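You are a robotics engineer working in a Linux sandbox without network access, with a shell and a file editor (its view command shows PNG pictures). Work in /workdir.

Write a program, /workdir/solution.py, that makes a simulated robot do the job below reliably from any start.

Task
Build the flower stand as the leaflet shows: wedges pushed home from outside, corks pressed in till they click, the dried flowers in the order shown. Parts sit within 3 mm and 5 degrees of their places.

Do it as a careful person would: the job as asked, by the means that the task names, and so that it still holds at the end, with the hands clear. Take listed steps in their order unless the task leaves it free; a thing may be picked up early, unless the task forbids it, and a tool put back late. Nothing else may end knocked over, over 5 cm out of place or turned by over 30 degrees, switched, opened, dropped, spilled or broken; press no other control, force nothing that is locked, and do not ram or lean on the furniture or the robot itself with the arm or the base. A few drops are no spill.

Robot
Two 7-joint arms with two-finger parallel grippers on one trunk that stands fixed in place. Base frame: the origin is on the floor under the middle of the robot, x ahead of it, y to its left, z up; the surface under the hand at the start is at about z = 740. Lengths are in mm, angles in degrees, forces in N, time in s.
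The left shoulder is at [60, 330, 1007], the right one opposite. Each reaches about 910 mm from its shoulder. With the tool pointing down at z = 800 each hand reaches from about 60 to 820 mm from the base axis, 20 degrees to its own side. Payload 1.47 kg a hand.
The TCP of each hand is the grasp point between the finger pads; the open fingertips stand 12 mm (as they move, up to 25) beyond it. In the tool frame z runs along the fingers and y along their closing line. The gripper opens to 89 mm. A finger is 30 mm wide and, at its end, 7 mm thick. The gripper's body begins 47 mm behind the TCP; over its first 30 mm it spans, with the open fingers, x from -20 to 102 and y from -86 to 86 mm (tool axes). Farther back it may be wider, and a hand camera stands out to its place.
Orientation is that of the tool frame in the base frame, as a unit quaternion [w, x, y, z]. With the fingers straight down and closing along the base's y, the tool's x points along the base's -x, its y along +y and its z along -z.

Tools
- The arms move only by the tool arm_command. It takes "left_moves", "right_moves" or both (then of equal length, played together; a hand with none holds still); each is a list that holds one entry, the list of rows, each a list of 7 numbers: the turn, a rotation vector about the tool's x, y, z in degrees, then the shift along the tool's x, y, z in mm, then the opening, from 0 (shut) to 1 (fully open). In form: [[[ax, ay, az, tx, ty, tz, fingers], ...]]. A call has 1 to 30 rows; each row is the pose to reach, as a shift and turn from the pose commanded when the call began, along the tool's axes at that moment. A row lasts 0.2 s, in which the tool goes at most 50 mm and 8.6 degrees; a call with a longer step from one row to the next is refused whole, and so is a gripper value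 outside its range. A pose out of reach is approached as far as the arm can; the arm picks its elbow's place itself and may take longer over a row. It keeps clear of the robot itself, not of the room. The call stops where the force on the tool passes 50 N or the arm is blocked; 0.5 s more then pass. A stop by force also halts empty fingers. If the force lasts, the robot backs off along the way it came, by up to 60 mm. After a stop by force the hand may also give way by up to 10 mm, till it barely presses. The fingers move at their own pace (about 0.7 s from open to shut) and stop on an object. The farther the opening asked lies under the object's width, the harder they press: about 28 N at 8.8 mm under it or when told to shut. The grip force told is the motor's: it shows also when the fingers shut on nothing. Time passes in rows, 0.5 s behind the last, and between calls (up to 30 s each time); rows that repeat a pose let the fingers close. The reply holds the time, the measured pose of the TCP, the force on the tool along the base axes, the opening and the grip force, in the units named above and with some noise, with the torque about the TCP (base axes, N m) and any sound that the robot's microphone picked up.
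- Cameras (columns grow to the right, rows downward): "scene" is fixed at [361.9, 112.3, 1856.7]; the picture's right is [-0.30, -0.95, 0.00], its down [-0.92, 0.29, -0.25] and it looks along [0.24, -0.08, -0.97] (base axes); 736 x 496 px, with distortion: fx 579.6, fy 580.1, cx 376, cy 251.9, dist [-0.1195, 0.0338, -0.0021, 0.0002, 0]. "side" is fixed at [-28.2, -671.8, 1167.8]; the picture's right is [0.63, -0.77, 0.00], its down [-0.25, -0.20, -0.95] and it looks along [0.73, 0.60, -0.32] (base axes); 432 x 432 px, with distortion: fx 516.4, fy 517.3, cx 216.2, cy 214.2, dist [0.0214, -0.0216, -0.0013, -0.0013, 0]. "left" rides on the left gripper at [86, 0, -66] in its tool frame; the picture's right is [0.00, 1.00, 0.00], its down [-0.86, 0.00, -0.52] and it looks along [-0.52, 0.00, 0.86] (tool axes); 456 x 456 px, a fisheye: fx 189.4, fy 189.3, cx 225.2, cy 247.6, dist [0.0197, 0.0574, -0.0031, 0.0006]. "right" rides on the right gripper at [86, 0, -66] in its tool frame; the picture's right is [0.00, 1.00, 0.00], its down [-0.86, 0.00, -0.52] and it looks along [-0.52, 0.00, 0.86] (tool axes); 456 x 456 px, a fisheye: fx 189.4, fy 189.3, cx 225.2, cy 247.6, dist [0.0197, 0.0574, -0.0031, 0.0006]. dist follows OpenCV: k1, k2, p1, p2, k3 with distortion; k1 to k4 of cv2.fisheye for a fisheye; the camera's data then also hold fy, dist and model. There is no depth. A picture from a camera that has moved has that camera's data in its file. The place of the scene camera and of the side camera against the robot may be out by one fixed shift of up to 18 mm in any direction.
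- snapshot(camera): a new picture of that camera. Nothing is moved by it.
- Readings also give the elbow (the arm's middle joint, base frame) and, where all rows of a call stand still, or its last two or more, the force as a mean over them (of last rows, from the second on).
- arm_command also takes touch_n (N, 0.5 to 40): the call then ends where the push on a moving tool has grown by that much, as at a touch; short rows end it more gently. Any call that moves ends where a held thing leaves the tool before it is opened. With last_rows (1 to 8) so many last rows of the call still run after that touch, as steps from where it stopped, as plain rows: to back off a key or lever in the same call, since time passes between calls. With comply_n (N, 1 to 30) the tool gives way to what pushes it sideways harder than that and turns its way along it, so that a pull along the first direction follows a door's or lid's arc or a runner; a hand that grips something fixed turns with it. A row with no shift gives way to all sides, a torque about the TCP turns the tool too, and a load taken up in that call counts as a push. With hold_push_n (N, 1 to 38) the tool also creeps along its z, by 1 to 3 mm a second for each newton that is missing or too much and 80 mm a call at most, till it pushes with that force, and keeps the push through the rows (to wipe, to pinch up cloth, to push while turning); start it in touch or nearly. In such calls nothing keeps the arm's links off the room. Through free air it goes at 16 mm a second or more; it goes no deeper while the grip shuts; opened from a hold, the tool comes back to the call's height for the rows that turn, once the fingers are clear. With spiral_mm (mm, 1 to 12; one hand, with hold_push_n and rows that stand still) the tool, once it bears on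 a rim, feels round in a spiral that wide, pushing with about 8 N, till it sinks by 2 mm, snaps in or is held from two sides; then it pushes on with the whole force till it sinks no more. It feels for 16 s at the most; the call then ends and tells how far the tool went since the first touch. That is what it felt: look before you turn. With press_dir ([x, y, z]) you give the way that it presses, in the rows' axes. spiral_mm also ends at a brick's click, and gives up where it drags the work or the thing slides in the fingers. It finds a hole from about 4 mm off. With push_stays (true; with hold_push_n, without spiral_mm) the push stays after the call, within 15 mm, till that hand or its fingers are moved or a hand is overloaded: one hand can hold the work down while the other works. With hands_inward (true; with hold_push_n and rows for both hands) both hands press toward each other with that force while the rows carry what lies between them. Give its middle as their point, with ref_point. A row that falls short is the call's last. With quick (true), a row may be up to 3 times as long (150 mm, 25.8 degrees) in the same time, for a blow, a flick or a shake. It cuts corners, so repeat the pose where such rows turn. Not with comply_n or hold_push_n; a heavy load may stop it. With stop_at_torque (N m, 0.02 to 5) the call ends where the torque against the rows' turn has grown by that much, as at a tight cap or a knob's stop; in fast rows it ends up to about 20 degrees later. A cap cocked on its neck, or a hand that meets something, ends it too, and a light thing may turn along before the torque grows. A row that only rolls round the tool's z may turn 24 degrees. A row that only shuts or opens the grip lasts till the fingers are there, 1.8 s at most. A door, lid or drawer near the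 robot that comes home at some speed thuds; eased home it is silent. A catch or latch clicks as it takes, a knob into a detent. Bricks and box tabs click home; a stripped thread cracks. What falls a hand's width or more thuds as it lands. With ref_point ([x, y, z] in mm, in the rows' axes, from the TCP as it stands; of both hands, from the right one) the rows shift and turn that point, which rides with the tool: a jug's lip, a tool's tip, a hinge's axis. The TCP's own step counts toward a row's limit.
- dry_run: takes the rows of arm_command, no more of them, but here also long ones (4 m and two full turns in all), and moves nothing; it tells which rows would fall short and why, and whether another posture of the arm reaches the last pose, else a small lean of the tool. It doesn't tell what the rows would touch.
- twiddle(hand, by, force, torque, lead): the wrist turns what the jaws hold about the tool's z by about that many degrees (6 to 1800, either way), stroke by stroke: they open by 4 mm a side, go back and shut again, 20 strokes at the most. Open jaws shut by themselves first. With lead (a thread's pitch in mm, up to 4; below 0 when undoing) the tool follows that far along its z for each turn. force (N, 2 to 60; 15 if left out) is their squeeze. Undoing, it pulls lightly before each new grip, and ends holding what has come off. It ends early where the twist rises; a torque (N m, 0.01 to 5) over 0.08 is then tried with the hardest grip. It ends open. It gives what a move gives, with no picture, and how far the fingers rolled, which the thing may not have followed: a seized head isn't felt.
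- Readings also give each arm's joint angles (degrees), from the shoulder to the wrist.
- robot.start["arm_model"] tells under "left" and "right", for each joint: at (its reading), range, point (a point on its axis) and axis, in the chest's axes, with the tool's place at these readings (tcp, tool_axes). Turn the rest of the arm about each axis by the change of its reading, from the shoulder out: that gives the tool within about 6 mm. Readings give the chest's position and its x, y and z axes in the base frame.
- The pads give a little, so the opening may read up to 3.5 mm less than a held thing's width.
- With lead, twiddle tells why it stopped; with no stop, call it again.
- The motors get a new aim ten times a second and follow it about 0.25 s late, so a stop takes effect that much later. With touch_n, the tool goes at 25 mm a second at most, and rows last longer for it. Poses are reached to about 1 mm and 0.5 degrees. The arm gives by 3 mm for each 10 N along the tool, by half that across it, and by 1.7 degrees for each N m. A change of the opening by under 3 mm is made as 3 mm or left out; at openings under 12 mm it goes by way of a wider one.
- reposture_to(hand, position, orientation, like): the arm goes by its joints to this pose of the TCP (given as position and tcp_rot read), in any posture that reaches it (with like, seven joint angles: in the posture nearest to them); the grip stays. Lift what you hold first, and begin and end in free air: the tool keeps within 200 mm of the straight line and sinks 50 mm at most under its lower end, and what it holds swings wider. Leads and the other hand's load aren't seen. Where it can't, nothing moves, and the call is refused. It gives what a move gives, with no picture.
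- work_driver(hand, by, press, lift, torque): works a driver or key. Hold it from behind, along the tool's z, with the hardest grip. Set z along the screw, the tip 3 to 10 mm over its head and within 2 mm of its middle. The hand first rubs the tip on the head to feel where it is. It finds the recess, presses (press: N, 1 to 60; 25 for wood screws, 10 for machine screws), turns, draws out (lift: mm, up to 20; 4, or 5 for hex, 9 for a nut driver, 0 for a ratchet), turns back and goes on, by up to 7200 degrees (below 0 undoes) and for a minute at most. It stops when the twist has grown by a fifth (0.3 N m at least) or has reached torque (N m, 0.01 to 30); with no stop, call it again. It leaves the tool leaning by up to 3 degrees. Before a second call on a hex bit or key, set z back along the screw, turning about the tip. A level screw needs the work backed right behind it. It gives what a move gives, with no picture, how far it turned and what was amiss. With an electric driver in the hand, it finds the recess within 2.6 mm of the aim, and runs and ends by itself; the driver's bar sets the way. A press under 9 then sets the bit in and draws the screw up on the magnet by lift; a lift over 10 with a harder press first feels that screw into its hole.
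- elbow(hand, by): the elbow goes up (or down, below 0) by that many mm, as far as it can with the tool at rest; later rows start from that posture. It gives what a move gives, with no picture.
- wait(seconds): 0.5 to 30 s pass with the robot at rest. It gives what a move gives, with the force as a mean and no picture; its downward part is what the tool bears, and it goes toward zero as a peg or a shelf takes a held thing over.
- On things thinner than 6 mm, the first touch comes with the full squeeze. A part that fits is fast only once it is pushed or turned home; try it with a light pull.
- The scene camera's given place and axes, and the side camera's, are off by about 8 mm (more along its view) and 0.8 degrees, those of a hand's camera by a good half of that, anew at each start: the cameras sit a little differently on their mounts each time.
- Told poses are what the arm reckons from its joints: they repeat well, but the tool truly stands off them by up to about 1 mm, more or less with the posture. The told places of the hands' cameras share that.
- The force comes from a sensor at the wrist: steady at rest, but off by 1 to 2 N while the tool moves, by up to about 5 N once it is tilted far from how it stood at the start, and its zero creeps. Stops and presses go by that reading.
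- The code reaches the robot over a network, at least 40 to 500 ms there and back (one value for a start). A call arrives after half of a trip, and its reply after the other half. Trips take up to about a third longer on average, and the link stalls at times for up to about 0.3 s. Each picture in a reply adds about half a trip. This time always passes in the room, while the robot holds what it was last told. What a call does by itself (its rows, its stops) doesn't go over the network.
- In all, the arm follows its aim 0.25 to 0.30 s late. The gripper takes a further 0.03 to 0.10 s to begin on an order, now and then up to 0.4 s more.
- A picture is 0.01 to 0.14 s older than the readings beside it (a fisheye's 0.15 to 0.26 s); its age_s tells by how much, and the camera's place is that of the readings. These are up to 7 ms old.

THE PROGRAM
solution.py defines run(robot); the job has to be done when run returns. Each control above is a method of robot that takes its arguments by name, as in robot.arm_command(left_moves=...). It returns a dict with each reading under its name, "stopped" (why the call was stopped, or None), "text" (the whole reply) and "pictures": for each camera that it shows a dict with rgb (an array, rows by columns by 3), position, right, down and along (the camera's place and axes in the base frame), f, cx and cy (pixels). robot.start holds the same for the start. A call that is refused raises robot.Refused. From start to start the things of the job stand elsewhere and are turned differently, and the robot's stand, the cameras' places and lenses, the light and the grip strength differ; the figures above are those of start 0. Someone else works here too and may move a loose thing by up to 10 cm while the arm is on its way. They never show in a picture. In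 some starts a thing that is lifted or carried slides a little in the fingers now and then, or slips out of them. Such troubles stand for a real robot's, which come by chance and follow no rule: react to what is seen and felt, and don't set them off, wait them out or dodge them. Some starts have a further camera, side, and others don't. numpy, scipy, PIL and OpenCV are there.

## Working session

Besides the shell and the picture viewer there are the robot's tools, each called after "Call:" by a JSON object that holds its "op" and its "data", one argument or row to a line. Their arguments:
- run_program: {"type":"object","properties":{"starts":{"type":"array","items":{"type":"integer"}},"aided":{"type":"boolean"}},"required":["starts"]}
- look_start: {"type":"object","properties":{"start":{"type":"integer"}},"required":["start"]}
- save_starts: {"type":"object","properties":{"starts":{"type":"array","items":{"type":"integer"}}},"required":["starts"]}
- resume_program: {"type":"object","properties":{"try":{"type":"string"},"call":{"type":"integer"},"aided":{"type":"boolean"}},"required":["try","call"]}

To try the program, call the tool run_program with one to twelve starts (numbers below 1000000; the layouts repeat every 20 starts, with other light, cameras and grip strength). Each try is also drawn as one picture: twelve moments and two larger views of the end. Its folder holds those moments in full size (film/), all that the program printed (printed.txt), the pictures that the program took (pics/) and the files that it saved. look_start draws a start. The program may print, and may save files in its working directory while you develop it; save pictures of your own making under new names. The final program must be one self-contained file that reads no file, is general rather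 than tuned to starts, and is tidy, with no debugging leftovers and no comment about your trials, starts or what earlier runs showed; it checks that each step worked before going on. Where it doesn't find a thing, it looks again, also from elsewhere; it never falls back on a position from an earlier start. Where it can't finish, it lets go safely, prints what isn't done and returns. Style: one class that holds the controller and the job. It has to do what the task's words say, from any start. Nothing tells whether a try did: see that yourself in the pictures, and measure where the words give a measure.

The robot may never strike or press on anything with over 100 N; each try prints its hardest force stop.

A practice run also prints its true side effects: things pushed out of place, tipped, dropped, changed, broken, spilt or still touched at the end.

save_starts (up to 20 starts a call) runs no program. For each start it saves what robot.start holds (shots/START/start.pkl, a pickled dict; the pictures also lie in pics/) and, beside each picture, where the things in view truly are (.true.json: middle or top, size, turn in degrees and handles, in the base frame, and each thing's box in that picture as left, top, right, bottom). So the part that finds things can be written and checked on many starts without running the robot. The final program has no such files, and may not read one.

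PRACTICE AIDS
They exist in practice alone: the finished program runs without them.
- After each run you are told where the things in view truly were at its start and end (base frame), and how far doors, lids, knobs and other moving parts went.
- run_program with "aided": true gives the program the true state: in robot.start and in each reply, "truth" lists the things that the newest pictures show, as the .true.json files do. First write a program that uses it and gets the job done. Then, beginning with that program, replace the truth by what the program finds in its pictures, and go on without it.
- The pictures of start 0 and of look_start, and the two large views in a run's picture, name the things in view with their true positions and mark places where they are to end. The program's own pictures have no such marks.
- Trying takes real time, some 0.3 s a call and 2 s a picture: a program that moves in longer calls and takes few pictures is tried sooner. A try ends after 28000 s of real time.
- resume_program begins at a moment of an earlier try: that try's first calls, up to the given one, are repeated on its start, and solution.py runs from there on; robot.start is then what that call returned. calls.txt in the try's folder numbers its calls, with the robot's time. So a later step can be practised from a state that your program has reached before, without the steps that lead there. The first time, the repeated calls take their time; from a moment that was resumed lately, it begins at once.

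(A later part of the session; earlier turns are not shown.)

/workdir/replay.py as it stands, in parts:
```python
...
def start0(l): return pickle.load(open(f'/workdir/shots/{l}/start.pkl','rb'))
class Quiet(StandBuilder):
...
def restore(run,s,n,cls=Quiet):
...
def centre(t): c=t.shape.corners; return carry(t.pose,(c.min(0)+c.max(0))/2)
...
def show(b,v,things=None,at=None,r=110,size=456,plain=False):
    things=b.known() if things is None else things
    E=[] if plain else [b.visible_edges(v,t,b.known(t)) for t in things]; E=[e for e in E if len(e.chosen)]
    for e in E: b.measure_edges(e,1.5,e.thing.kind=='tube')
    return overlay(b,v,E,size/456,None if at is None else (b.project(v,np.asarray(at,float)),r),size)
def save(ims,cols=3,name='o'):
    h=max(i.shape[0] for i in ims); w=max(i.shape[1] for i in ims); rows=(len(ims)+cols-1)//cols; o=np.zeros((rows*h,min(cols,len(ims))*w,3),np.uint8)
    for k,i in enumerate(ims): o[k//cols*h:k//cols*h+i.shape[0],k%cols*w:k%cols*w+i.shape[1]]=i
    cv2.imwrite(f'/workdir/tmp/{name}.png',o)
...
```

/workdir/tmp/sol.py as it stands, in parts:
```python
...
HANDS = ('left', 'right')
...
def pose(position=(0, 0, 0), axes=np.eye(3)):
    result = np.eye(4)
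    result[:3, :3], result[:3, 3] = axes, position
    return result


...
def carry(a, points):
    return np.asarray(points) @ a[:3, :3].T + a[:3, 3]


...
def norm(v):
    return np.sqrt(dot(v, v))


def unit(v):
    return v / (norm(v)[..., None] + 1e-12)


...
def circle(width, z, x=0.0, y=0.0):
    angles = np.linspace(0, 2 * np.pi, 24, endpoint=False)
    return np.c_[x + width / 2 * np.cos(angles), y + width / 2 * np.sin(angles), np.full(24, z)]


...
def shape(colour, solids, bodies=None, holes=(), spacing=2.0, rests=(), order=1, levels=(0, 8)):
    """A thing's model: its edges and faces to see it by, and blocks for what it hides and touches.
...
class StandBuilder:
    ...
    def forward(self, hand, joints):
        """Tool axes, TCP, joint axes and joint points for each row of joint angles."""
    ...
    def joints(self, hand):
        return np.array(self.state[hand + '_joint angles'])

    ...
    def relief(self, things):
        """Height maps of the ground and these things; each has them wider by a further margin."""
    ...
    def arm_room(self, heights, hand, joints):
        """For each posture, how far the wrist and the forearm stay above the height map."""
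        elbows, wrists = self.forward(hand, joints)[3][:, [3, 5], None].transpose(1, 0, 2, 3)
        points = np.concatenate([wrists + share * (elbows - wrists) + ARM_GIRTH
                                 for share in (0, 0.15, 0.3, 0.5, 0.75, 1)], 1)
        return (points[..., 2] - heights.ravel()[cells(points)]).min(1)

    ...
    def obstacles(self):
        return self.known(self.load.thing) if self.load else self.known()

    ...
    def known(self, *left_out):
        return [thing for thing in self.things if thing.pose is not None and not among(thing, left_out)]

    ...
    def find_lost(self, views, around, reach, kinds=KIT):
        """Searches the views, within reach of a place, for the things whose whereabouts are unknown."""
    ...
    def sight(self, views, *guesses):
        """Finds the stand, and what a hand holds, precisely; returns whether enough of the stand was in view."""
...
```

```bash
cd /workdir; W=200 ./lg.py 14 139 600 730 | cut -c1-200; echo ------; W=200 ./lg.py 14 129 1365 1480 | cut -c1-200
```

```text
601 #273 r r4 hold_push_n=38 [500.1 63.2 890.3] l9 F [1.1, 3.2, 35.4] w 0.0 snap
603 #274 r r7 [495.2 56.3 910.5] l12 w 0.0
 pressed 38 True
 PLAN cork right seat 2 cost 1.0 grasp 2 [451. -70. 750.]
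614 #275 r r16 [450.1 -70. 835.9] l0 w 38.0
#276Lr  k57 confirm cork edges 0.30 fill 0.62 moved 2.3
 confirm cork (452.9 -69.9 750.5) y1 t0L
 SETBACK the cork is not where it was
619 #277 r r21 [453.6 -74.4 809.] l25 F [-1.3, 1.7, -0.5] w 88.4
#278Lr 624 #279 r r20 [433.1 -70.4 805.6] l0 w 88.4
#280Lr 630 #281 r r24 [454.9 -83.3 856.3] l16 w 88.4
635 #282 r r24 [447.1 -69.9 808.3] l25 w 88.4
#283Lr  k58 tray parts tray [0.55] [1.4 -0.3 0.]
 search cork 481 250 [454.7 -70. 754.] fill 0.78 edges 0.24 True
 search cork 231 57 [603.6 -32.5 815.4] fill 0.78 edges 0.21 False
 search cork 174 47 [604.2 -31.1 812.2] fill 0.67 edges 0.31 False
 search cork 127 23 [577.1 -69.5 812.7] fill 0.42 edges 0.19 False
 search cork 104 13 [445.1 -208. 832.] fill 0.86 edges 0.17 False
 inspect cork (454.7 -70.0 754.0) y-99 t90L
 PLAN cork right seat 0 cost 9.3 grasp 21 [455. -70. 754.]
650 #284 r r23 [425.1 -66.1 826.2] l27 w 36.0
654 #285 r r22 [409.1 -62.9 823.4] l30 w 36.0
#286Lr  k59 confirm cork edges 0.30 fill 0.67 moved 3.9
 confirm cork (458.4 -71.4 754.0) y-7 t90L
658 #287 r r13 t3 [441.5 -69.2 771.4] l30 w 36.0
659 #288 r r1 [442.2 -68.4 771.4] l30 F [0.5, 1.5, -0.1] w 29.2
661 #289 r r5 [441.8 -68.8 815.5] l30 w 29.2
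663 #290 r r6 [441.4 -68.7 940.9] l30 w 29.2
667 #291 r repost [511.5 188.8 990.5] l60 F [1.2, 2.3, -1.1] w 29.2
669 #292 r r5 [512.2 188.9 890.4] l60 F [1.0, 2.5, -0.9] w 29.2
#293Lr  k60 slid 0.18 0.38 [-0.2 -0.1 2.4] [0. 0.9 -0.]
 sight 0.62 0.60 0.36 0.44 moved 1.7 plin 0.64/37 pale 0.84/133 dark 0.65/164 post 0.50/99 tube 0.46/49 tube 0.36/47 tube 0.38/46 tube 0.24/22 cork 0.54/13 wedg 0.61/39 cork 0.18/21
 sight plinth (495.6 127.9 751.3) y-103 t0L ERR[0.6 -0.1 0.3 y0 t0] | cork (529.4 189.6 874.2) y-178 t0L
671 #294 r r3 [509.6 188.1 882.8] l60 F [1.1, 2.3, -1.1] w 29.2
673 #295 r r4 t5 [510.6 188.8 874.2] l60 F [0.4, 2.4, -0.7] w 29.2 TOUCH4
674 #296 r r2 t7 [510.1 188.5 873.8] l60 F [0.6, 2.2, -0.6] w 29.2 TOUCH2
 lowered cork left 6.0 [0. 0. 0.]
677 #297 r r7 [457.6 186.5 903.8] l60 F [1.2, 2.5, -1.1] w 36.0
#298Lr  k61 sight 0.65 0.63 0.39 0.48 moved 0.4 plin 0.77/117 pale 0.82/180 dark 0.67/218 post 0.60/82 post 0.52/88 tube 0.43/49 tube 0.40/53 tube 0.43/45 tube 0.44/47 cork 0.53/36 cork 0.30/36 wedg 0
 sight plinth (495.9 127.9 751.5) y-103 t0L ERR[0.9 -0.1 0.5 y0 t0] | wedge (489.3 18.8 841.4) y-103 t0 ERR[0.3 -0.2 1.4 y0 t0]
 check cork 0.30/0.71
679 #299 r r1 [458.2 186.2 928.2] l60 F [1.3, 2.6, -1.5] w 36.0
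681 #300 r repost [577.4 -174.2 1012.9] l43 w 36.0
683 #301 r repost [443.4 -421.9 1059.2] l21 w 36.0
685 #302 r repost [259.7 -458.7 1079.6] l0 w 36.0
688 #303 l r16 [528.2 189.1 929.6] l0 w 0.0
#304Ll  k62 sight 0.52 0.50 0.25 0.29 moved 1.9 plin 0.58/114 pale 0.68/158 dark 0.39/50 post 0.48/43 post 0.41/65 tube 0.45/38 tube 0.45/40 tube 0.26/11 tube 0.34/14 cork 0.58/45 cork 0.11/51 wedg 0.
 sight plinth (494.8 129.2 750.8) y-103 t0L ERR[-0.2 1.2 -0.2 y0 t0] | wedge (489.0 21.5 840.1) y-103 t0 ERR[0.0 2.5 0.1 y0 t0]
 check cork 0.11/0.72
692 #305 l r10 t3 [527.4 190. 898.] l0 w 0.0 TOUCH9
694 #306 l r6 [526.8 190.1 929.] l0 w 0.0
 pressed 0 False
 SETBACK the cork did not click
696 #307 l r5 [527.7 189.3 928.7] l0 w 0.0
#308Ll  k63 sight 0.54 0.52 0.25 0.29 moved 0.3 plin 0.56/112 pale 0.66/159 dark 0.38/50 post 0.48/44 post 0.45/64 tube 0.45/38 tube 0.44/40 tube 0.13/10 tube 0.36/14 cork 0.58/45 cork 0.46/51 wedg 0.
 sight plinth (494.9 128.9 750.7) y-103 t0L ERR[-0.1 0.9 -0.3 y0 t0] | wedge (489.2 20.5 840.0) y-103 t0 ERR[0.2 1.5 0.0 y0 t0]
 check cork 0.46/0.86
699 #309 l r9 t3 [527.7 189.5 890.3] l0 w 0.0 TOUCH9
701 #310 l r4 hold_push_n=16 [528.2 188.5 889.9] l1 F [-1.0, 1.0, 15.1] w 0.0
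702 #311 l r4 hold_push_n=27 [530.1 188.6 889.3] l2 F [-0.5, 0.3, 25.6] w 0.0
704 #312 l r4 hold_push_n=38 [530.2 188.2 888.8] l1 F [-3.3, 1.1, 38.5] w 0.0 snap
706 #313 l r7 [522.6 190.4 912.1] l0 w 0.0
 pressed 38 True
 PLAN cork left seat 1 cost 1.1 grasp 2 [538. -34. 750.]
712 #314 l r13 [537.7 -34.7 836.6] l0 w 38.0
#315Ll  k64 confirm cork edges 0.60 fill 0.84 moved 0.1
 confirm cork (537.5 -34.4 750.5) y-36 t0L
716 #316 l r14 t3 [537.9 -34.2 776.4] l0 w 38.0
717 #317 l r1 [537.8 -34.2 776.3] l0 w 28.4
719 #318 l r5 [537.6 -34.2 821.6] l0 w 28.4
723 #319 l r17 [516.9 146.3 898.2] l0 w 28.4
#320Ll  k65 slid 0.41 0.41 [-0.1 0.7 -0.8] [-0. -0. -0.]
 sight 0.61 0.59 0.37 0.43 moved 0.5 plin 0.78/120 pale 0.70/124 post 0.49/44 post 0.34/8 tube 0.25/35 tube 0.25/31 cork 0.45/38 cork 0.52/23 wedg 0.03/2 wedg 0.53/36 cork 0.41/52
 sight plinth (494.8 129.4 750.6) y-103 t0L ERR[-0.2 1.4 -0.4 y0 t0] | cork (516.8 146.3 872.3) y-88 t0L
725 #321 l r3 [517.8 146.7 892.5] l0 w 28.4
727 #322 l r4 t5 [518. 147.1 881.7] l0 w 28.4 TOUCH4
 lowered cork left 4.6 [0. 0. 0.]
729 #323 l r7 [517.1 147.4 942.] l0 w 37.6
#324Ll  k66 sight 0.61 0.59 0.41 0.38 moved 0.3 plin 0.77/145 pale 0.70/168 post 0.40/24 post 0.34/21 tube 0.27/23 tube 0.26/19 tube 0.25/14 cork 0.42/56 cork 0.47/33 cork 0.53/52 wedg 0.15/9 wedg 0.4
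 sight plinth (495.1 129.3 750.9) y-103 t0L ERR[0.1 1.3 -0.1 y0 t0] | wedge (489.1 21.2 840.2) y-103 t0 ERR[0.1 2.2 0.2 y0 t0]
 check cork 0.42/0.83
------
1370 #564 l r14 [617.9 4.4 937.3] l16 w 16.0
1373 #565 l r13 [678. 15.7 829.] l4 w 16.0
#566Ll  k98 confirm globe amaranth edges 0.63 fill 0.66 moved 0.5
 confirm globe amaranth (667.3 33.3 745.7) y119 t86 ERR[-0.7 -0.7 -0.3 y0 t-0]
1376 #567 l r13 t3 [679.7 10. 769.4] l4 w 16.0
1378 #568 l r4 t2 [679.8 10.3 765.8] l4 w 16.0 TOUCH4
1379 #569 l r1 [679.7 10.3 765.7] l4 w 2.4
1381 #570 l r5 [680.3 10.1 811.] l4 w 2.4
1382 #571 l r6 [680.8 10.5 934.9] l4 w 0.0 stopped in row 6 (left hand): the held thing left the tool; the commanded pose is now the measured one thud
1384 SETBACK the globe amaranth slipped out of the fingers
1387 #572 l r7 [661.4 42.9 968.8] l25 w 88.8
#573Ll 1390 #574 l r10 [710.2 50.7 968.5] l25 w 88.8
#575Ll 1395 #576 l r22 [671.9 -9.9 944.6] l4 w 88.8
1400 #577 l r22 [643.3 -64.1 969.5] l25 w 88.8
#578Ll  k99 search globe amaranth 39 39 [668. -6.7 750.3] fill 0.90 edges 0.61 True
 inspect globe amaranth (638.7 45.0 746.3) y-63 t86L ERR[-1.3 0.0 0.3 y0 t0]
 way out globe amaranth 150 [inf inf] []
 PLAN globe amaranth left seat 0 cost inf grasp 0 [668. -7. 750.]
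 drag left [536. 28.] -61 [469. 34.] -88 cost 3.0 3.0
1407 #579 l r17 [602.1 -53.4 916.2] l0 w 31.6
#580Ll  k100 sight 0.61 0.59 0.32 0.34 moved 1.9 plin 0.73/100 pale 0.73/127 dark 0.38/24 post 0.54/44 bill 0.22/6 tube 0.07/12 tube 0.17/12 tube 0.15/11 tube 0.17/8 cork 0.45/43 cork 0.28/7 cork 0.60
 sight plinth (535.3 29.9 750.9) y-61 t0L ERR[-1.7 -0.1 -0.1 y0 t0] | wedge (498.7 132.0 840.3) y119 t0L ERR[-1.3 -1.0 0.3 y0 t0]
1411 #581 l r12 t3 [601.9 -52.1 857.] l0 w 31.6
1412 #582 l r1 [602. -52.1 857.3] l0 w 20.0
1416 #583 l r19 [491.8 -69.3 857.5] l0 w 20.0
1419 #584 l r7 [491.4 -69.4 917.5] l0 w 32.0
#585Ll  k101 sight 0.60 0.58 0.35 0.35 moved 1.8 plin 0.70/98 pale 0.76/138 dark 0.42/24 post 0.48/42 bill 0.24/8 tube 0.11/12 tube 0.11/13 tube 0.09/8 tube 0.21/8 cork 0.52/43 cork 0.28/9 cork 0.55/5
 sight plinth (470.5 34.0 750.8) y-88 t0L ERR[-1.5 -0.0 -0.2 y-0 t0] | wedge (485.4 141.3 840.3) y92 t0L ERR[-0.6 0.3 0.3 y-0 t0]
 check post 0.48/0.51
 SETBACK no way was found to move the globe amaranth
1421 #586 l r1 [491.9 -69.3 942.6] l0 w 88.8
1424 #587 l repost [597.7 -6.2 949.3] l25 w 88.8
#588Ll 1429 #589 l r22 [644.7 -5.8 957.9] l13 w 88.8
1434 #590 l r22 [648.1 -6.6 960.2] l0 w 88.8
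#591Ll 1435 #592 l r1 [648.1 -6.6 960.1] l0 w 88.8
1437 #593 l repost [679.9 62.8 949.8] l25 w 88.8
#594Ll  k102 search globe amaranth 41 40 [668.3 -6.8 750.3] fill 0.86 edges 0.61 True
 inspect globe amaranth (639.0 44.9 746.3) y-57 t86L ERR[-1.0 -0.1 0.3 y0 t0]
 PLAN globe amaranth left seat 0 cost 9.6 grasp 5 [668. -7. 750.]
1443 #595 l r11 [650.3 26. 828.3] l3 w 16.0
#596Ll  k103 confirm globe amaranth edges 0.63 fill 0.72 moved 1.2
 confirm globe amaranth (638.9 46.0 746.3) y119 t86L ERR[-1.1 1.0 0.3 y0 t0]
1446 #597 l r13 t3 [652.3 23.1 768.1] l4 w 16.0
1447 #598 l r3 t2 [652.3 23.1 766.1] l4 w 16.0
1448 #599 l r1 [652.2 23.2 765.9] l4 w 2.4
1450 #600 l r5 [652.4 24. 810.9] l4 w 2.4
1452 #601 l r7 [653. 24. 961.1] l4 w 2.4
1455 #602 l repost [546. 77.4 970.5] l48 w 2.4
1458 #603 l repost [471.9 7.3 1051.2] l90 w 2.4
1460 #604 l r4 [471.8 6.8 975.9] l90 w 2.4
#605Ll  k104 sight 0.58 0.55 0.41 0.42 moved 0.8 pale 0.57/18 post 0.35/6 lave 0.56/43 bill 0.41/48 tube 0.34/9 tube 0.35/20 tube 0.40/24 tube 0.41/19 cork 0.62/41 cork 0.60/31 cork 0.55/39 cork 0.56/
 sight plinth (470.6 33.2 751.1) y-89 t0L ERR[-1.4 -0.8 0.1 y-1 t0] | globe amaranth (488.8 12.1 948.3) y-163 t0L ERR[-1.2 0.1 -1.7 y0 t-1]
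1462 #606 l r3 [471.9 7. 970.6] l90 w 2.4
1466 #607 l r18 t3 [472.7 6.6 883.] l90 w 2.4
 lowered globe amaranth left 0.8 [0. 0. 0.]
1468 #608 l r7 [415. -9.9 882.5] l90 w 26.0
#609Ll  k105 sight 0.61 0.60 0.38 0.39 moved 1.1 plin 0.79/106 pale 0.73/150 dark 0.67/107 post 0.59/77 post 0.59/96 lave 0.58/55 bill 0.36/52 glob 0.47/52 tube 0.43/65 tube 0.48/66 tube 0.39/66 tube 
 sight plinth (471.6 33.4 751.2) y-88 t0L ERR[-0.4 -0.6 0.2 y-0 t0] | wedge (486.6 142.2 840.2) y92 t0L ERR[0.6 1.2 0.2 y-0 t0]
 check glob 0.47/0.74
 PLAN bunny tail left seat 0 cost 7.6 grasp 5 [635. 158. 750.]
1472 #610 l r8 [414.4 -11. 1057.9] l90 w 16.0
1473 #611 l repost [535.9 90.6 990.5] l50 w 16.0
1475 #612 l repost [674.5 142.7 977.7] l3 w 16.0
1477 #613 l r7 [674.5 144.1 828.9] l4 w 16.0
#614Ll  k106 confirm bunny tail edges 0.59 fill 0.48 moved 0.9
 confirm bunny tail (692.1 136.6 746.1) y-22 t87L ERR[-0.9 0.6 0.1 y0 t-0]
```

```bash
cd /workdir; cat src/30_arm.py | head -70; grep -n "ARM_GIRTH\|CAMERA_AND_WRIST" -A3 src/15_free.py; ./py tmp/v.py 14 139 57 58 60 61 plain >/dev/null 2>&1; cat tmp/v.py
```

```text
    # ------------------------------------------------------------ kinematics

    def read_arm(self, hand):
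        start = self.robot.start
        model = start['arm_model'][hand]
        chest = pose(start['chest position'], np.array(start['chest axes']).T)
        axes = unit(np.array(model['axis']) @ chest[:3, :3].T)
        return Record(at=np.array(model['at']), range=np.array(model['range']), axes=axes,
                      skew=np.cross(np.eye(3), axes[:, None]), points=carry(chest, model['point']),
                      tool=self.tool(hand))

    def forward(self, hand, joints):
        """Tool axes, TCP, joint axes and joint points for each row of joint angles."""
        arm = self.arms[hand]
        change = np.radians(joints - arm.at)[..., None, None]
        turns = np.eye(3) + np.sin(change) * arm.skew + (1 - np.cos(change)) * (arm.skew @ arm.skew)
        frame, offset = np.tile(np.eye(3), (len(joints), 1, 1)), np.zeros((len(joints), 3))
        axes, points = [], []
        for k in range(7):
            axes.append(frame @ arm.axes[k])
            points.append(frame @ arm.points[k] + offset)
            frame = frame @ turns[:, k]
            offset = points[k] - frame @ arm.points[k]
        return (frame @ arm.tool[:3, :3], frame @ arm.tool[:3, 3] + offset,
                np.stack(axes, 1), np.stack(points, 1))

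    def tool_poses(self, hand, joints):
        poses = np.tile(pose(), (len(joints), 1, 1))
        poses[:, :3, :3], poses[:, :3, 3], _, _ = self.forward(hand, joints)
        return poses

    @staticmethod
    def strain(joints):
        """How awkward postures are, and the slope of that by joint."""
        beyond = joints - np.clip(joints, EASY_JOINTS[0], EASY_JOINTS[1])
        return ((joints ** 2) @ JOINT_WEIGHTS + (beyond ** 2).sum(-1) / 200,
                2 * joints * JOINT_WEIGHTS + beyond / 100)

    def upright_posture(self, hand, poses):
        """A first guess at the joints: elbow up, arm in one plane, the last joint turned to suit."""
        arm = self.arms[hand]
        wrist = poses[:, :3, 3] - 240 * poses[:, :3, 2] - arm.points[0]
        joints = np.tile([0.0, 20, 0, 95, 0, 70, 0], (len(poses), 1))
        joints[:, 0] = heading(wrist.T) * arm.axes[0, 2]
        frame, _, axes, _ = self.forward(hand, joints)
        rest = frame.transpose(0, 2, 1) @ poses[:, :3, :3]
        roll = np.degrees(np.arctan2(rest[:, 1, 0] - rest[:, 0, 1], rest[:, 0, 0] + rest[:, 1, 1]))
        joints[:, 6] = roll * np.sum(axes[:, 6] * frame[:, :, 2], -1)
        return joints

    def postures(self, hand, poses, like=None):
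        """Joint angles for each pose, and their strain: infinite where the pose is out of reach."""
        poses = np.asarray(poses)
        joints = self.upright_posture(hand, poses) if like is None else np.zeros((len(poses), 7)) + like
        for step in range(22):
            frame, tcp, axes, points = self.forward(hand, joints)
            twist = Rotation.from_matrix(poses[:, :3, :3] @ frame.transpose(0, 2, 1)).as_rotvec()
            error = np.concatenate([(poses[:, :3, 3] - tcp) / 300, twist], 1)
            columns = np.concatenate([np.cross(axes, tcp[:, None] - points) / 300, axes], 2)
            rows = columns.transpose(0, 2, 1)
            drift = np.zeros_like(joints)
            if like is None and step < 16:
                drift = np.clip(-self.strain(joints)[1], -0.25, 0.25)
            wanted = error[..., None] - rows @ drift[..., None]
            change = drift + (columns @ np.linalg.solve(rows @ columns + 4e-4 * np.eye(6), wanted))[..., 0]
            change /= np.maximum(1, np.abs(change).max(1, keepdims=True) / 0.45)
            joints = np.clip(joints + np.degrees(change), JOINT_LIMITS[0], JOINT_LIMITS[1])
            if like is not None and norm(error).max() < 1e-3:
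                break
        return joints, np.where(norm(error) < 4e-3, self.strain(joints)[0], np.inf)
25:CAMERA_AND_WRIST = [block(34, 34, -80, -44, x=94), block(40, 30, -80, -60, x=58), block(30, 44, -128, -82, x=-47),
26-                    rod(100, -270, -150)]
27:ARM_GIRTH = np.array([(0, 0, -55), (45, 0, -35), (-45, 0, -35), (0, 45, -35), (0, -45, -35)])
28-OPEN_FINGERS = shape('black', [block(30, 8, -25, 9.7, y=y + 0.5) for y in (-48.6, 48.6)], spacing=1.5)
29-MAP_CORNER, MAP_SIZE = np.array([0, -800]), np.array([1000, 1600])
30-
--
50:    solids = np.r_[gripper_shape(opening).solids, CAMERA_AND_WRIST] + [0, 0, -coming / 2, 0, 0, coming / 2, 0]
51-    fingers = np.r_[solids[:4], gripper_shape(shut_to).solids[:2]]
52-    return np.r_[surface(fingers, 5.5), surface(solids[4:] + np.array([0, 0, 0, 3, 3, 3, 0]), 13)].astype(np.float32)
53-
"""v.py run start keep [r] : shows the views of a kept moment with the model"""
from replay import *
run,s=int(sys.argv[1]),int(sys.argv[2]); ims=[]
for a in sys.argv[3:]:
    if a=='plain': continue
    b,views,k=restore(run,s,int(a))
    for v in views: ims.append(label(show(b,v,plain='plain' in sys.argv),'%d k%s %s'%(s,a,k['tag'])))
save(ims[:9],3)
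```

View /workdir/tmp/o.png

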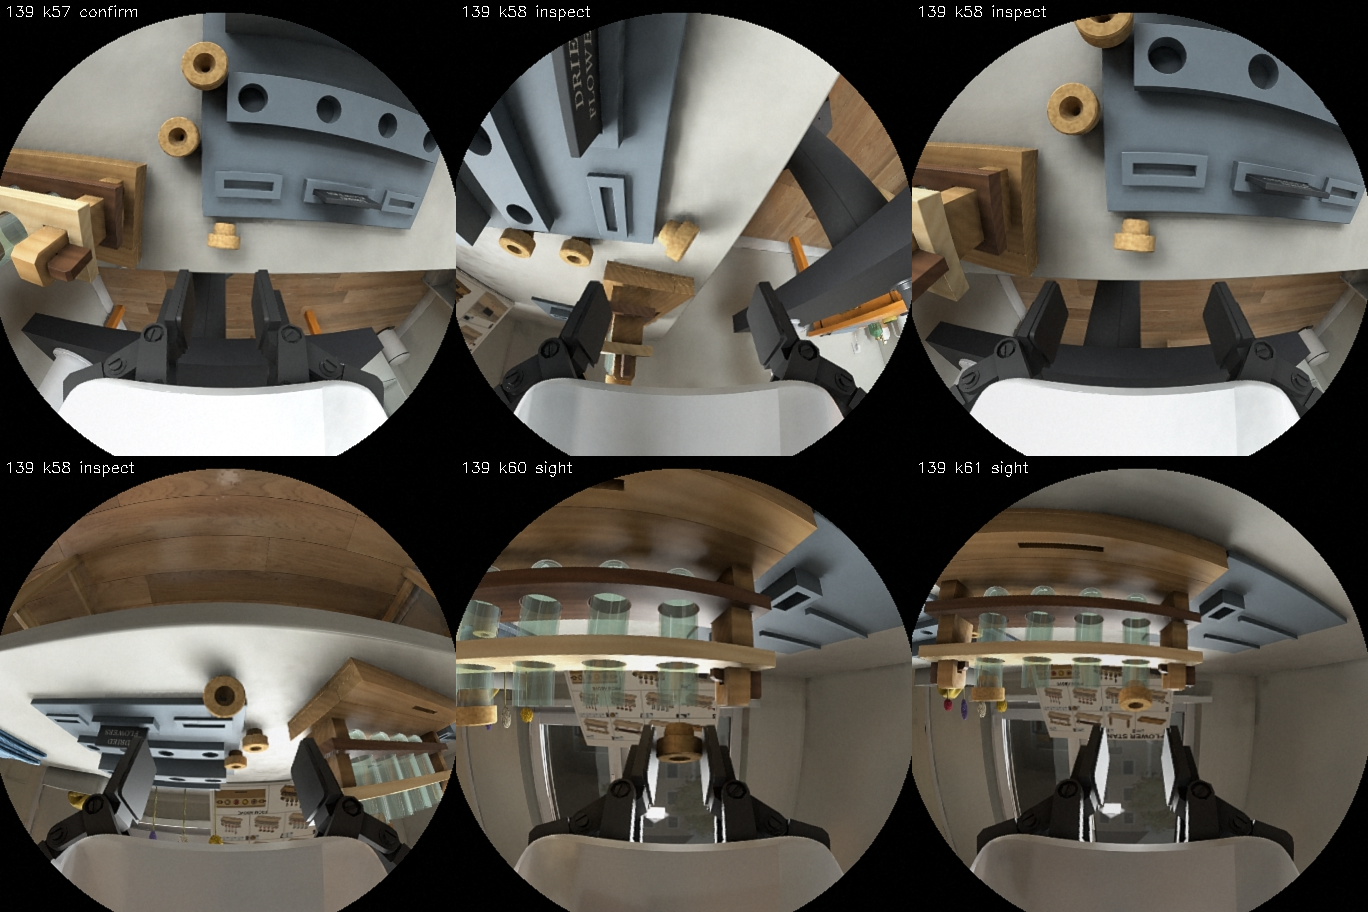

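```bash
cd /workdir; cat > tmp/t29.py <<'EOF'
from replay import *
import time
ims=[]
for seed in range(6):
    b,views,k=restore(14,139,58); b.random=np.random.default_rng(seed)
    t=[t for t in b.things if t.pose is None][0]; t0=time.time()
    b.find_lost(views,k['more']['place'],140,['cork']); print(seed,'%.1f'%(time.time()-t0),b.lines[0], None if t.pose is None else t.pose[:3,2])
    if seed<3 and t.pose is not None: ims+=[show(b,v,[t],at=centre(t),r=50,size=250) for v in views]
save(ims,3)
# forearm in 137
b,views,k=restore(14,137,78); b.sight(views)
q=np.array([[-6,60,42,79,83,30,-135.]]); f,tcp,ax,pts=b.forward('left',q); print(tcp,f[0]); print(pts[0])
for t in b.known():
    c=carry(t.pose,t.shape.cloud); a,e=pts[0,3],pts[0,5]; s=np.clip((c-a)@(e-a)/((e-a)@(e-a)),0,1); d=norm(c-a-s[:,None]*(e-a)); 
    if d.min()<130: print(t.kind,d.min().round(),s[d.argmin()].round(2),c[d.argmin()])
print(b.arm_room(b.relief(b.obstacles())[-1],'left',q), b.edge)
EOF
./py tmp/t29.py | cut -c1-200; grep -n '#415' runs/014_start137/log.txt | cut -c1-400; grep -n -i 'blocked' runs/01*_start*/log.txt | cut -c1-330
```

```text
0 1.0 search cork 481 250 [454.9 -69.6 752.6] fill 0.96 edges 0.49 True [-0.88  0.07  0.47]
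1 2.1 search cork 481 250 [454.7 -70.  754. ] fill 0.77 edges 0.25 True [-0.99  0.15  0.  ]
2 1.1 search cork 481 250 [455.  -69.6 752.6] fill 0.96 edges 0.48 True [-0.88  0.06  0.47]
3 1.1 search cork 481 250 [455.  -69.5 752.6] fill 0.96 edges 0.48 True [-0.88  0.06  0.47]
4 2.1 search cork 481 250 [454.6 -70.4 754. ] fill 0.77 edges 0.24 True [-0.98  0.22  0.  ]
5 1.7 search cork 481 250 [452.6 -66.3 752.6] fill 0.79 edges 0.23 True None
[[728.44 -61.47 877.64]] [[ 0.09 -0.93  0.34]
 [-0.2  -0.35 -0.91]
 [ 0.98  0.01 -0.21]]
[[  60.1   329.8  1007.1 ]
 [  60.1   329.8  1007.1 ]
 [ 312.48  356.29 1153.57]
 [ 335.5   323.41 1119.74]
 [ 598.55  134.83  983.65]
 [ 598.55  134.83  983.65]
 [ 677.28   75.67  909.52]]
lavender 72.0 0.96 [550.33 134.83 928.52]
cork 125.0 1.0 [558.81 135.71 864.99]
cork 125.0 1.0 [573.12 105.72 865.12]
[20.04] 451.0
808:1036.4    #415 l rows1 [726.4 -64.  877.4] lean 77 J [  -6   60   42   79   83   30 -135] F [-0.4, 0.3, 0.6] T [0.06, 0.05, 0.0] w 15.9 stopped in row 1 (left hand): the arm was blocked (forearm on something outside); the commanded pose is now th 
runs/011_start72/log.txt:486: 689.0    #275 l rows7 touch_n=3 [415.8 377.1 766.3] lean 82 J [-54  33   6 158 108  82 -11] F [0.2, 0.1, 0.5] T [-0.03, 0.07, 0.04] w 38.0 stopped in row 7 (left hand): the arm was blocked; the commanded pose is now the measured one 
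runs/011_start72/log.txt:487: 690.8    #276 l rows7 [387.7 384.8 771.1] lean 82 J [-57  31   2 160 102  83 -11] F [0.5, -0.1, 0.3] T [-0.03, 0.05, 0.06] w 46.0 stopped in row 6 (left hand): the arm was blocked; the commanded pose is now the measured one 
runs/014_start137/log.txt:808:1036.4    #415 l rows1 [726.4 -64.  877.4] lean 77 J [  -6   60   42   79   83   30 -135] F [-0.4, 0.3, 0.6] T [0.06, 0.05, 0.0] w 15.9 stopped in row 1 (left hand): the arm was blocked (forearm on something outside); the commanded pose is now th 
```

View /workdir/tmp/o.png

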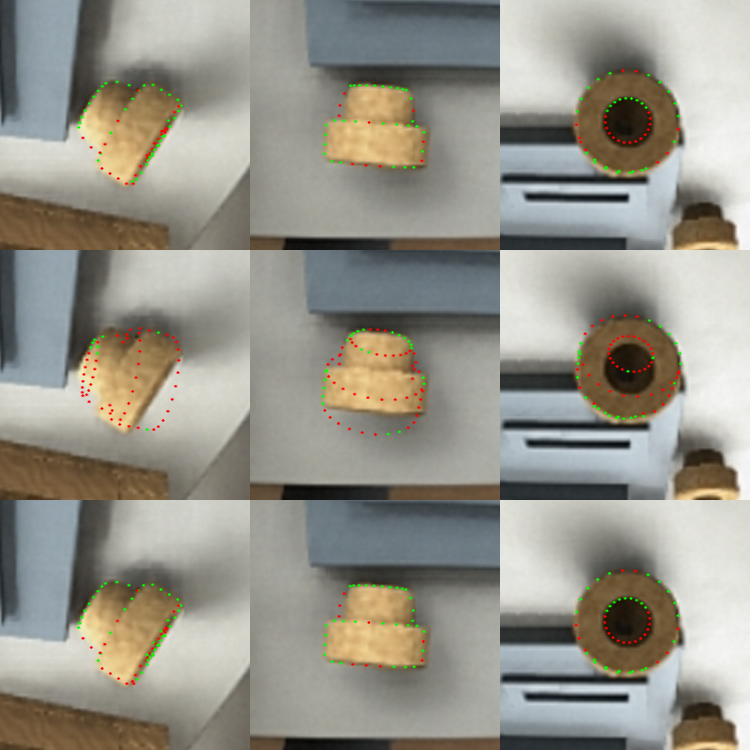

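```bash
cd /workdir; cat > tmp/t30.py <<'EOF'
from replay import *
b,views,k=restore(14,137,78); b.sight(views)
q=np.array([[-6,60,42,79,83,30,-135.]]); f,tcp,ax,pts=b.forward('left',q)
top=np.array([550.33,134.83,928.52]); d=top-pts[0,5]
print('along forearm axis',d@ax[0,4],'along axis 6',d@ax[0,5],'third',d@np.cross(ax[0,4],ax[0,5]), ax[0,4],ax[0,5], unit(pts[0,5]-pts[0,3]))
# draw on scene and side pictures of some starts
ims=[]
for l in (0,3):
  st=start0(l); b=Quiet(Record(start=st)); b.lines=[]
  for cam in ('scene','side'):
    if cam not in st['pictures']: continue
    p=st['pictures'][cam]; R=np.array([p['right'],p['down'],p['along']]); K=np.array([[p['f'],0,p['cx']],[0,p.get('fy',p['f']),p['cy']],[0,0,1]])
    im=cv2.resize(p['rgb'][...,::-1].copy(),None,fx=1.3,fy=1.3)
    def pr(P): return (1.3*cv2.projectPoints((np.array(P,float)-p['position'])@R.T,np.zeros(3),np.zeros(3),K,np.array(p['dist'],float))[0][:,0]).astype(int)
    for h in HANDS:
        f,tcp,ax,pts=b.forward(h,b.joints(h)[None]); w=pts[0,5]
        for a,c in ((pts[0,3],w),(w,pts[0,6])): cv2.line(im,*map(tuple,pr([a,c])),(0,255,0),1)
        for s in (-100,-50,50,100): cv2.circle(im,tuple(pr([w+s*ax[0,5]])[0]),3,(0,0,255) if s>0 else (255,0,0),-1)
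        for s in (-100,-50,50,100): cv2.circle(im,tuple(pr([pts[0,3]+s*ax[0,3]])[0]),3,(0,0,255) if s>0 else (255,0,0),-1)
    ims.append(im)
save(ims[:2],2)
EOF
./py tmp/t30.py
```

```text
along forearm axis -0.8467464441549905 along axis 6 72.427467444997 third -10.900740692694209 [-0.6   0.6   0.54] [-0.72 -0.11 -0.68] [ 0.75 -0.54 -0.39]
```

View /workdir/tmp/o.png

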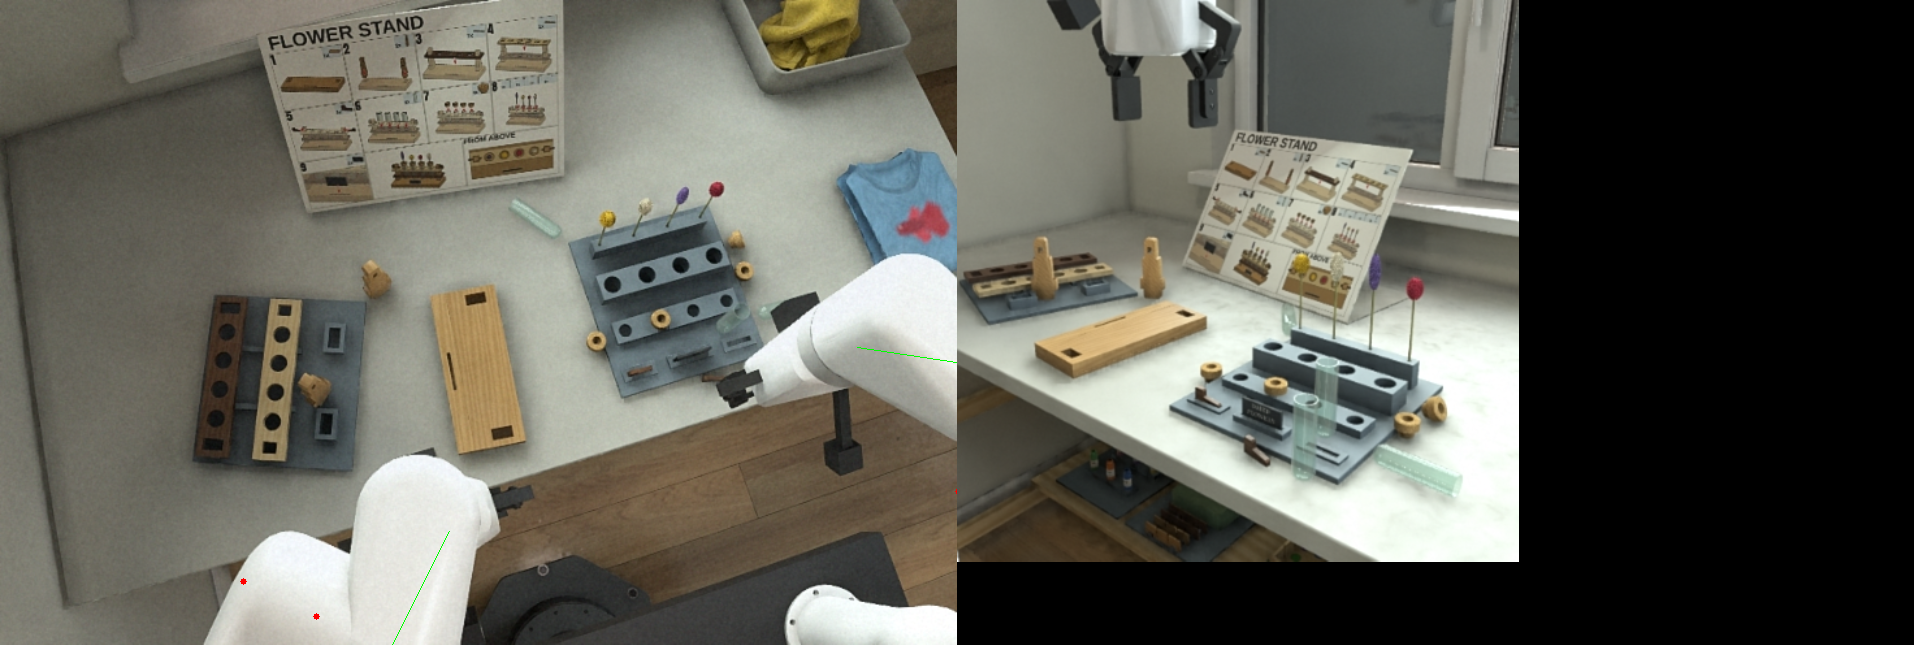

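```bash
cd /workdir; ls; ls src; wc -l src/*.py; cat tmp/ed.py; cat m2.sh
```

```text
__pycache__
build.py
cam.py
dev.py
exp_kin.py
exp_phys.py
exp_survey.py
explore1.py
lg.py
m2.sh
mkphys.py
mock.py
mont.py
pics
py
replay.py
run2.sh
runs
shots
solution.py
src
src_bak1
src_bak2
src_bak3
src_bak4
src_bak5
src_bak6
src_bak7
src_bak8
src_bak9
start0
tmp
truth.py
00_head.py
10_build.py
12_kit.py
14_tint.py
15_free.py
17_grasp.py
25_init.py
30_arm.py
32_move.py
40_see.py
45_find.py
50_world.py
52_track.py
55_plan.py
60_job.py
80_dbg.py
90_run.py
91_dbgrun.py
   107 src/00_head.py
   140 src/10_build.py
    84 src/12_kit.py
    37 src/14_tint.py
    58 src/15_free.py
   114 src/17_grasp.py
    15 src/25_init.py
    70 src/30_arm.py
   210 src/32_move.py
   217 src/40_see.py
   250 src/45_find.py
    94 src/50_world.py
   243 src/52_track.py
   256 src/55_plan.py
   399 src/60_job.py
    63 src/80_dbg.py
     4 src/90_run.py
    22 src/91_dbgrun.py
  2383 total
def sub(f,a,b,n=1):
    f=f if '.' in f else __import__('glob').glob('/workdir/src/%s_*.py'%f)[0]
    s=open(f).read(); assert s.count(a)>=1,(f,a); open(f,'w').write(s.replace(a,b) if n==0 else s.replace(a,b,n))
def cut(f,a,b,new):
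    f=f if '.' in f else __import__('glob').glob('/workdir/src/%s_*.py'%f)[0]
    s=open(f).read(); i=s.index(a); j=s.index(b,i) if b else len(s); open(f,'w').write(s[:i]+new+s[j:])
#!/bin/bash
# m2.sh "options" starts...
o=$1; shift; a=(); b=(); i=0; for x in "$@"; do if ((i%2)); then b+=($x); else a+=($x); fi; ((i++)); done
python3 mock.py $o "${a[@]}" > tmp/o1.txt 2>&1 &
sleep 1; python3 mock.py $o "${b[@]}" > tmp/o2.txt 2>&1; wait; cat tmp/o1.txt tmp/o2.txt
```

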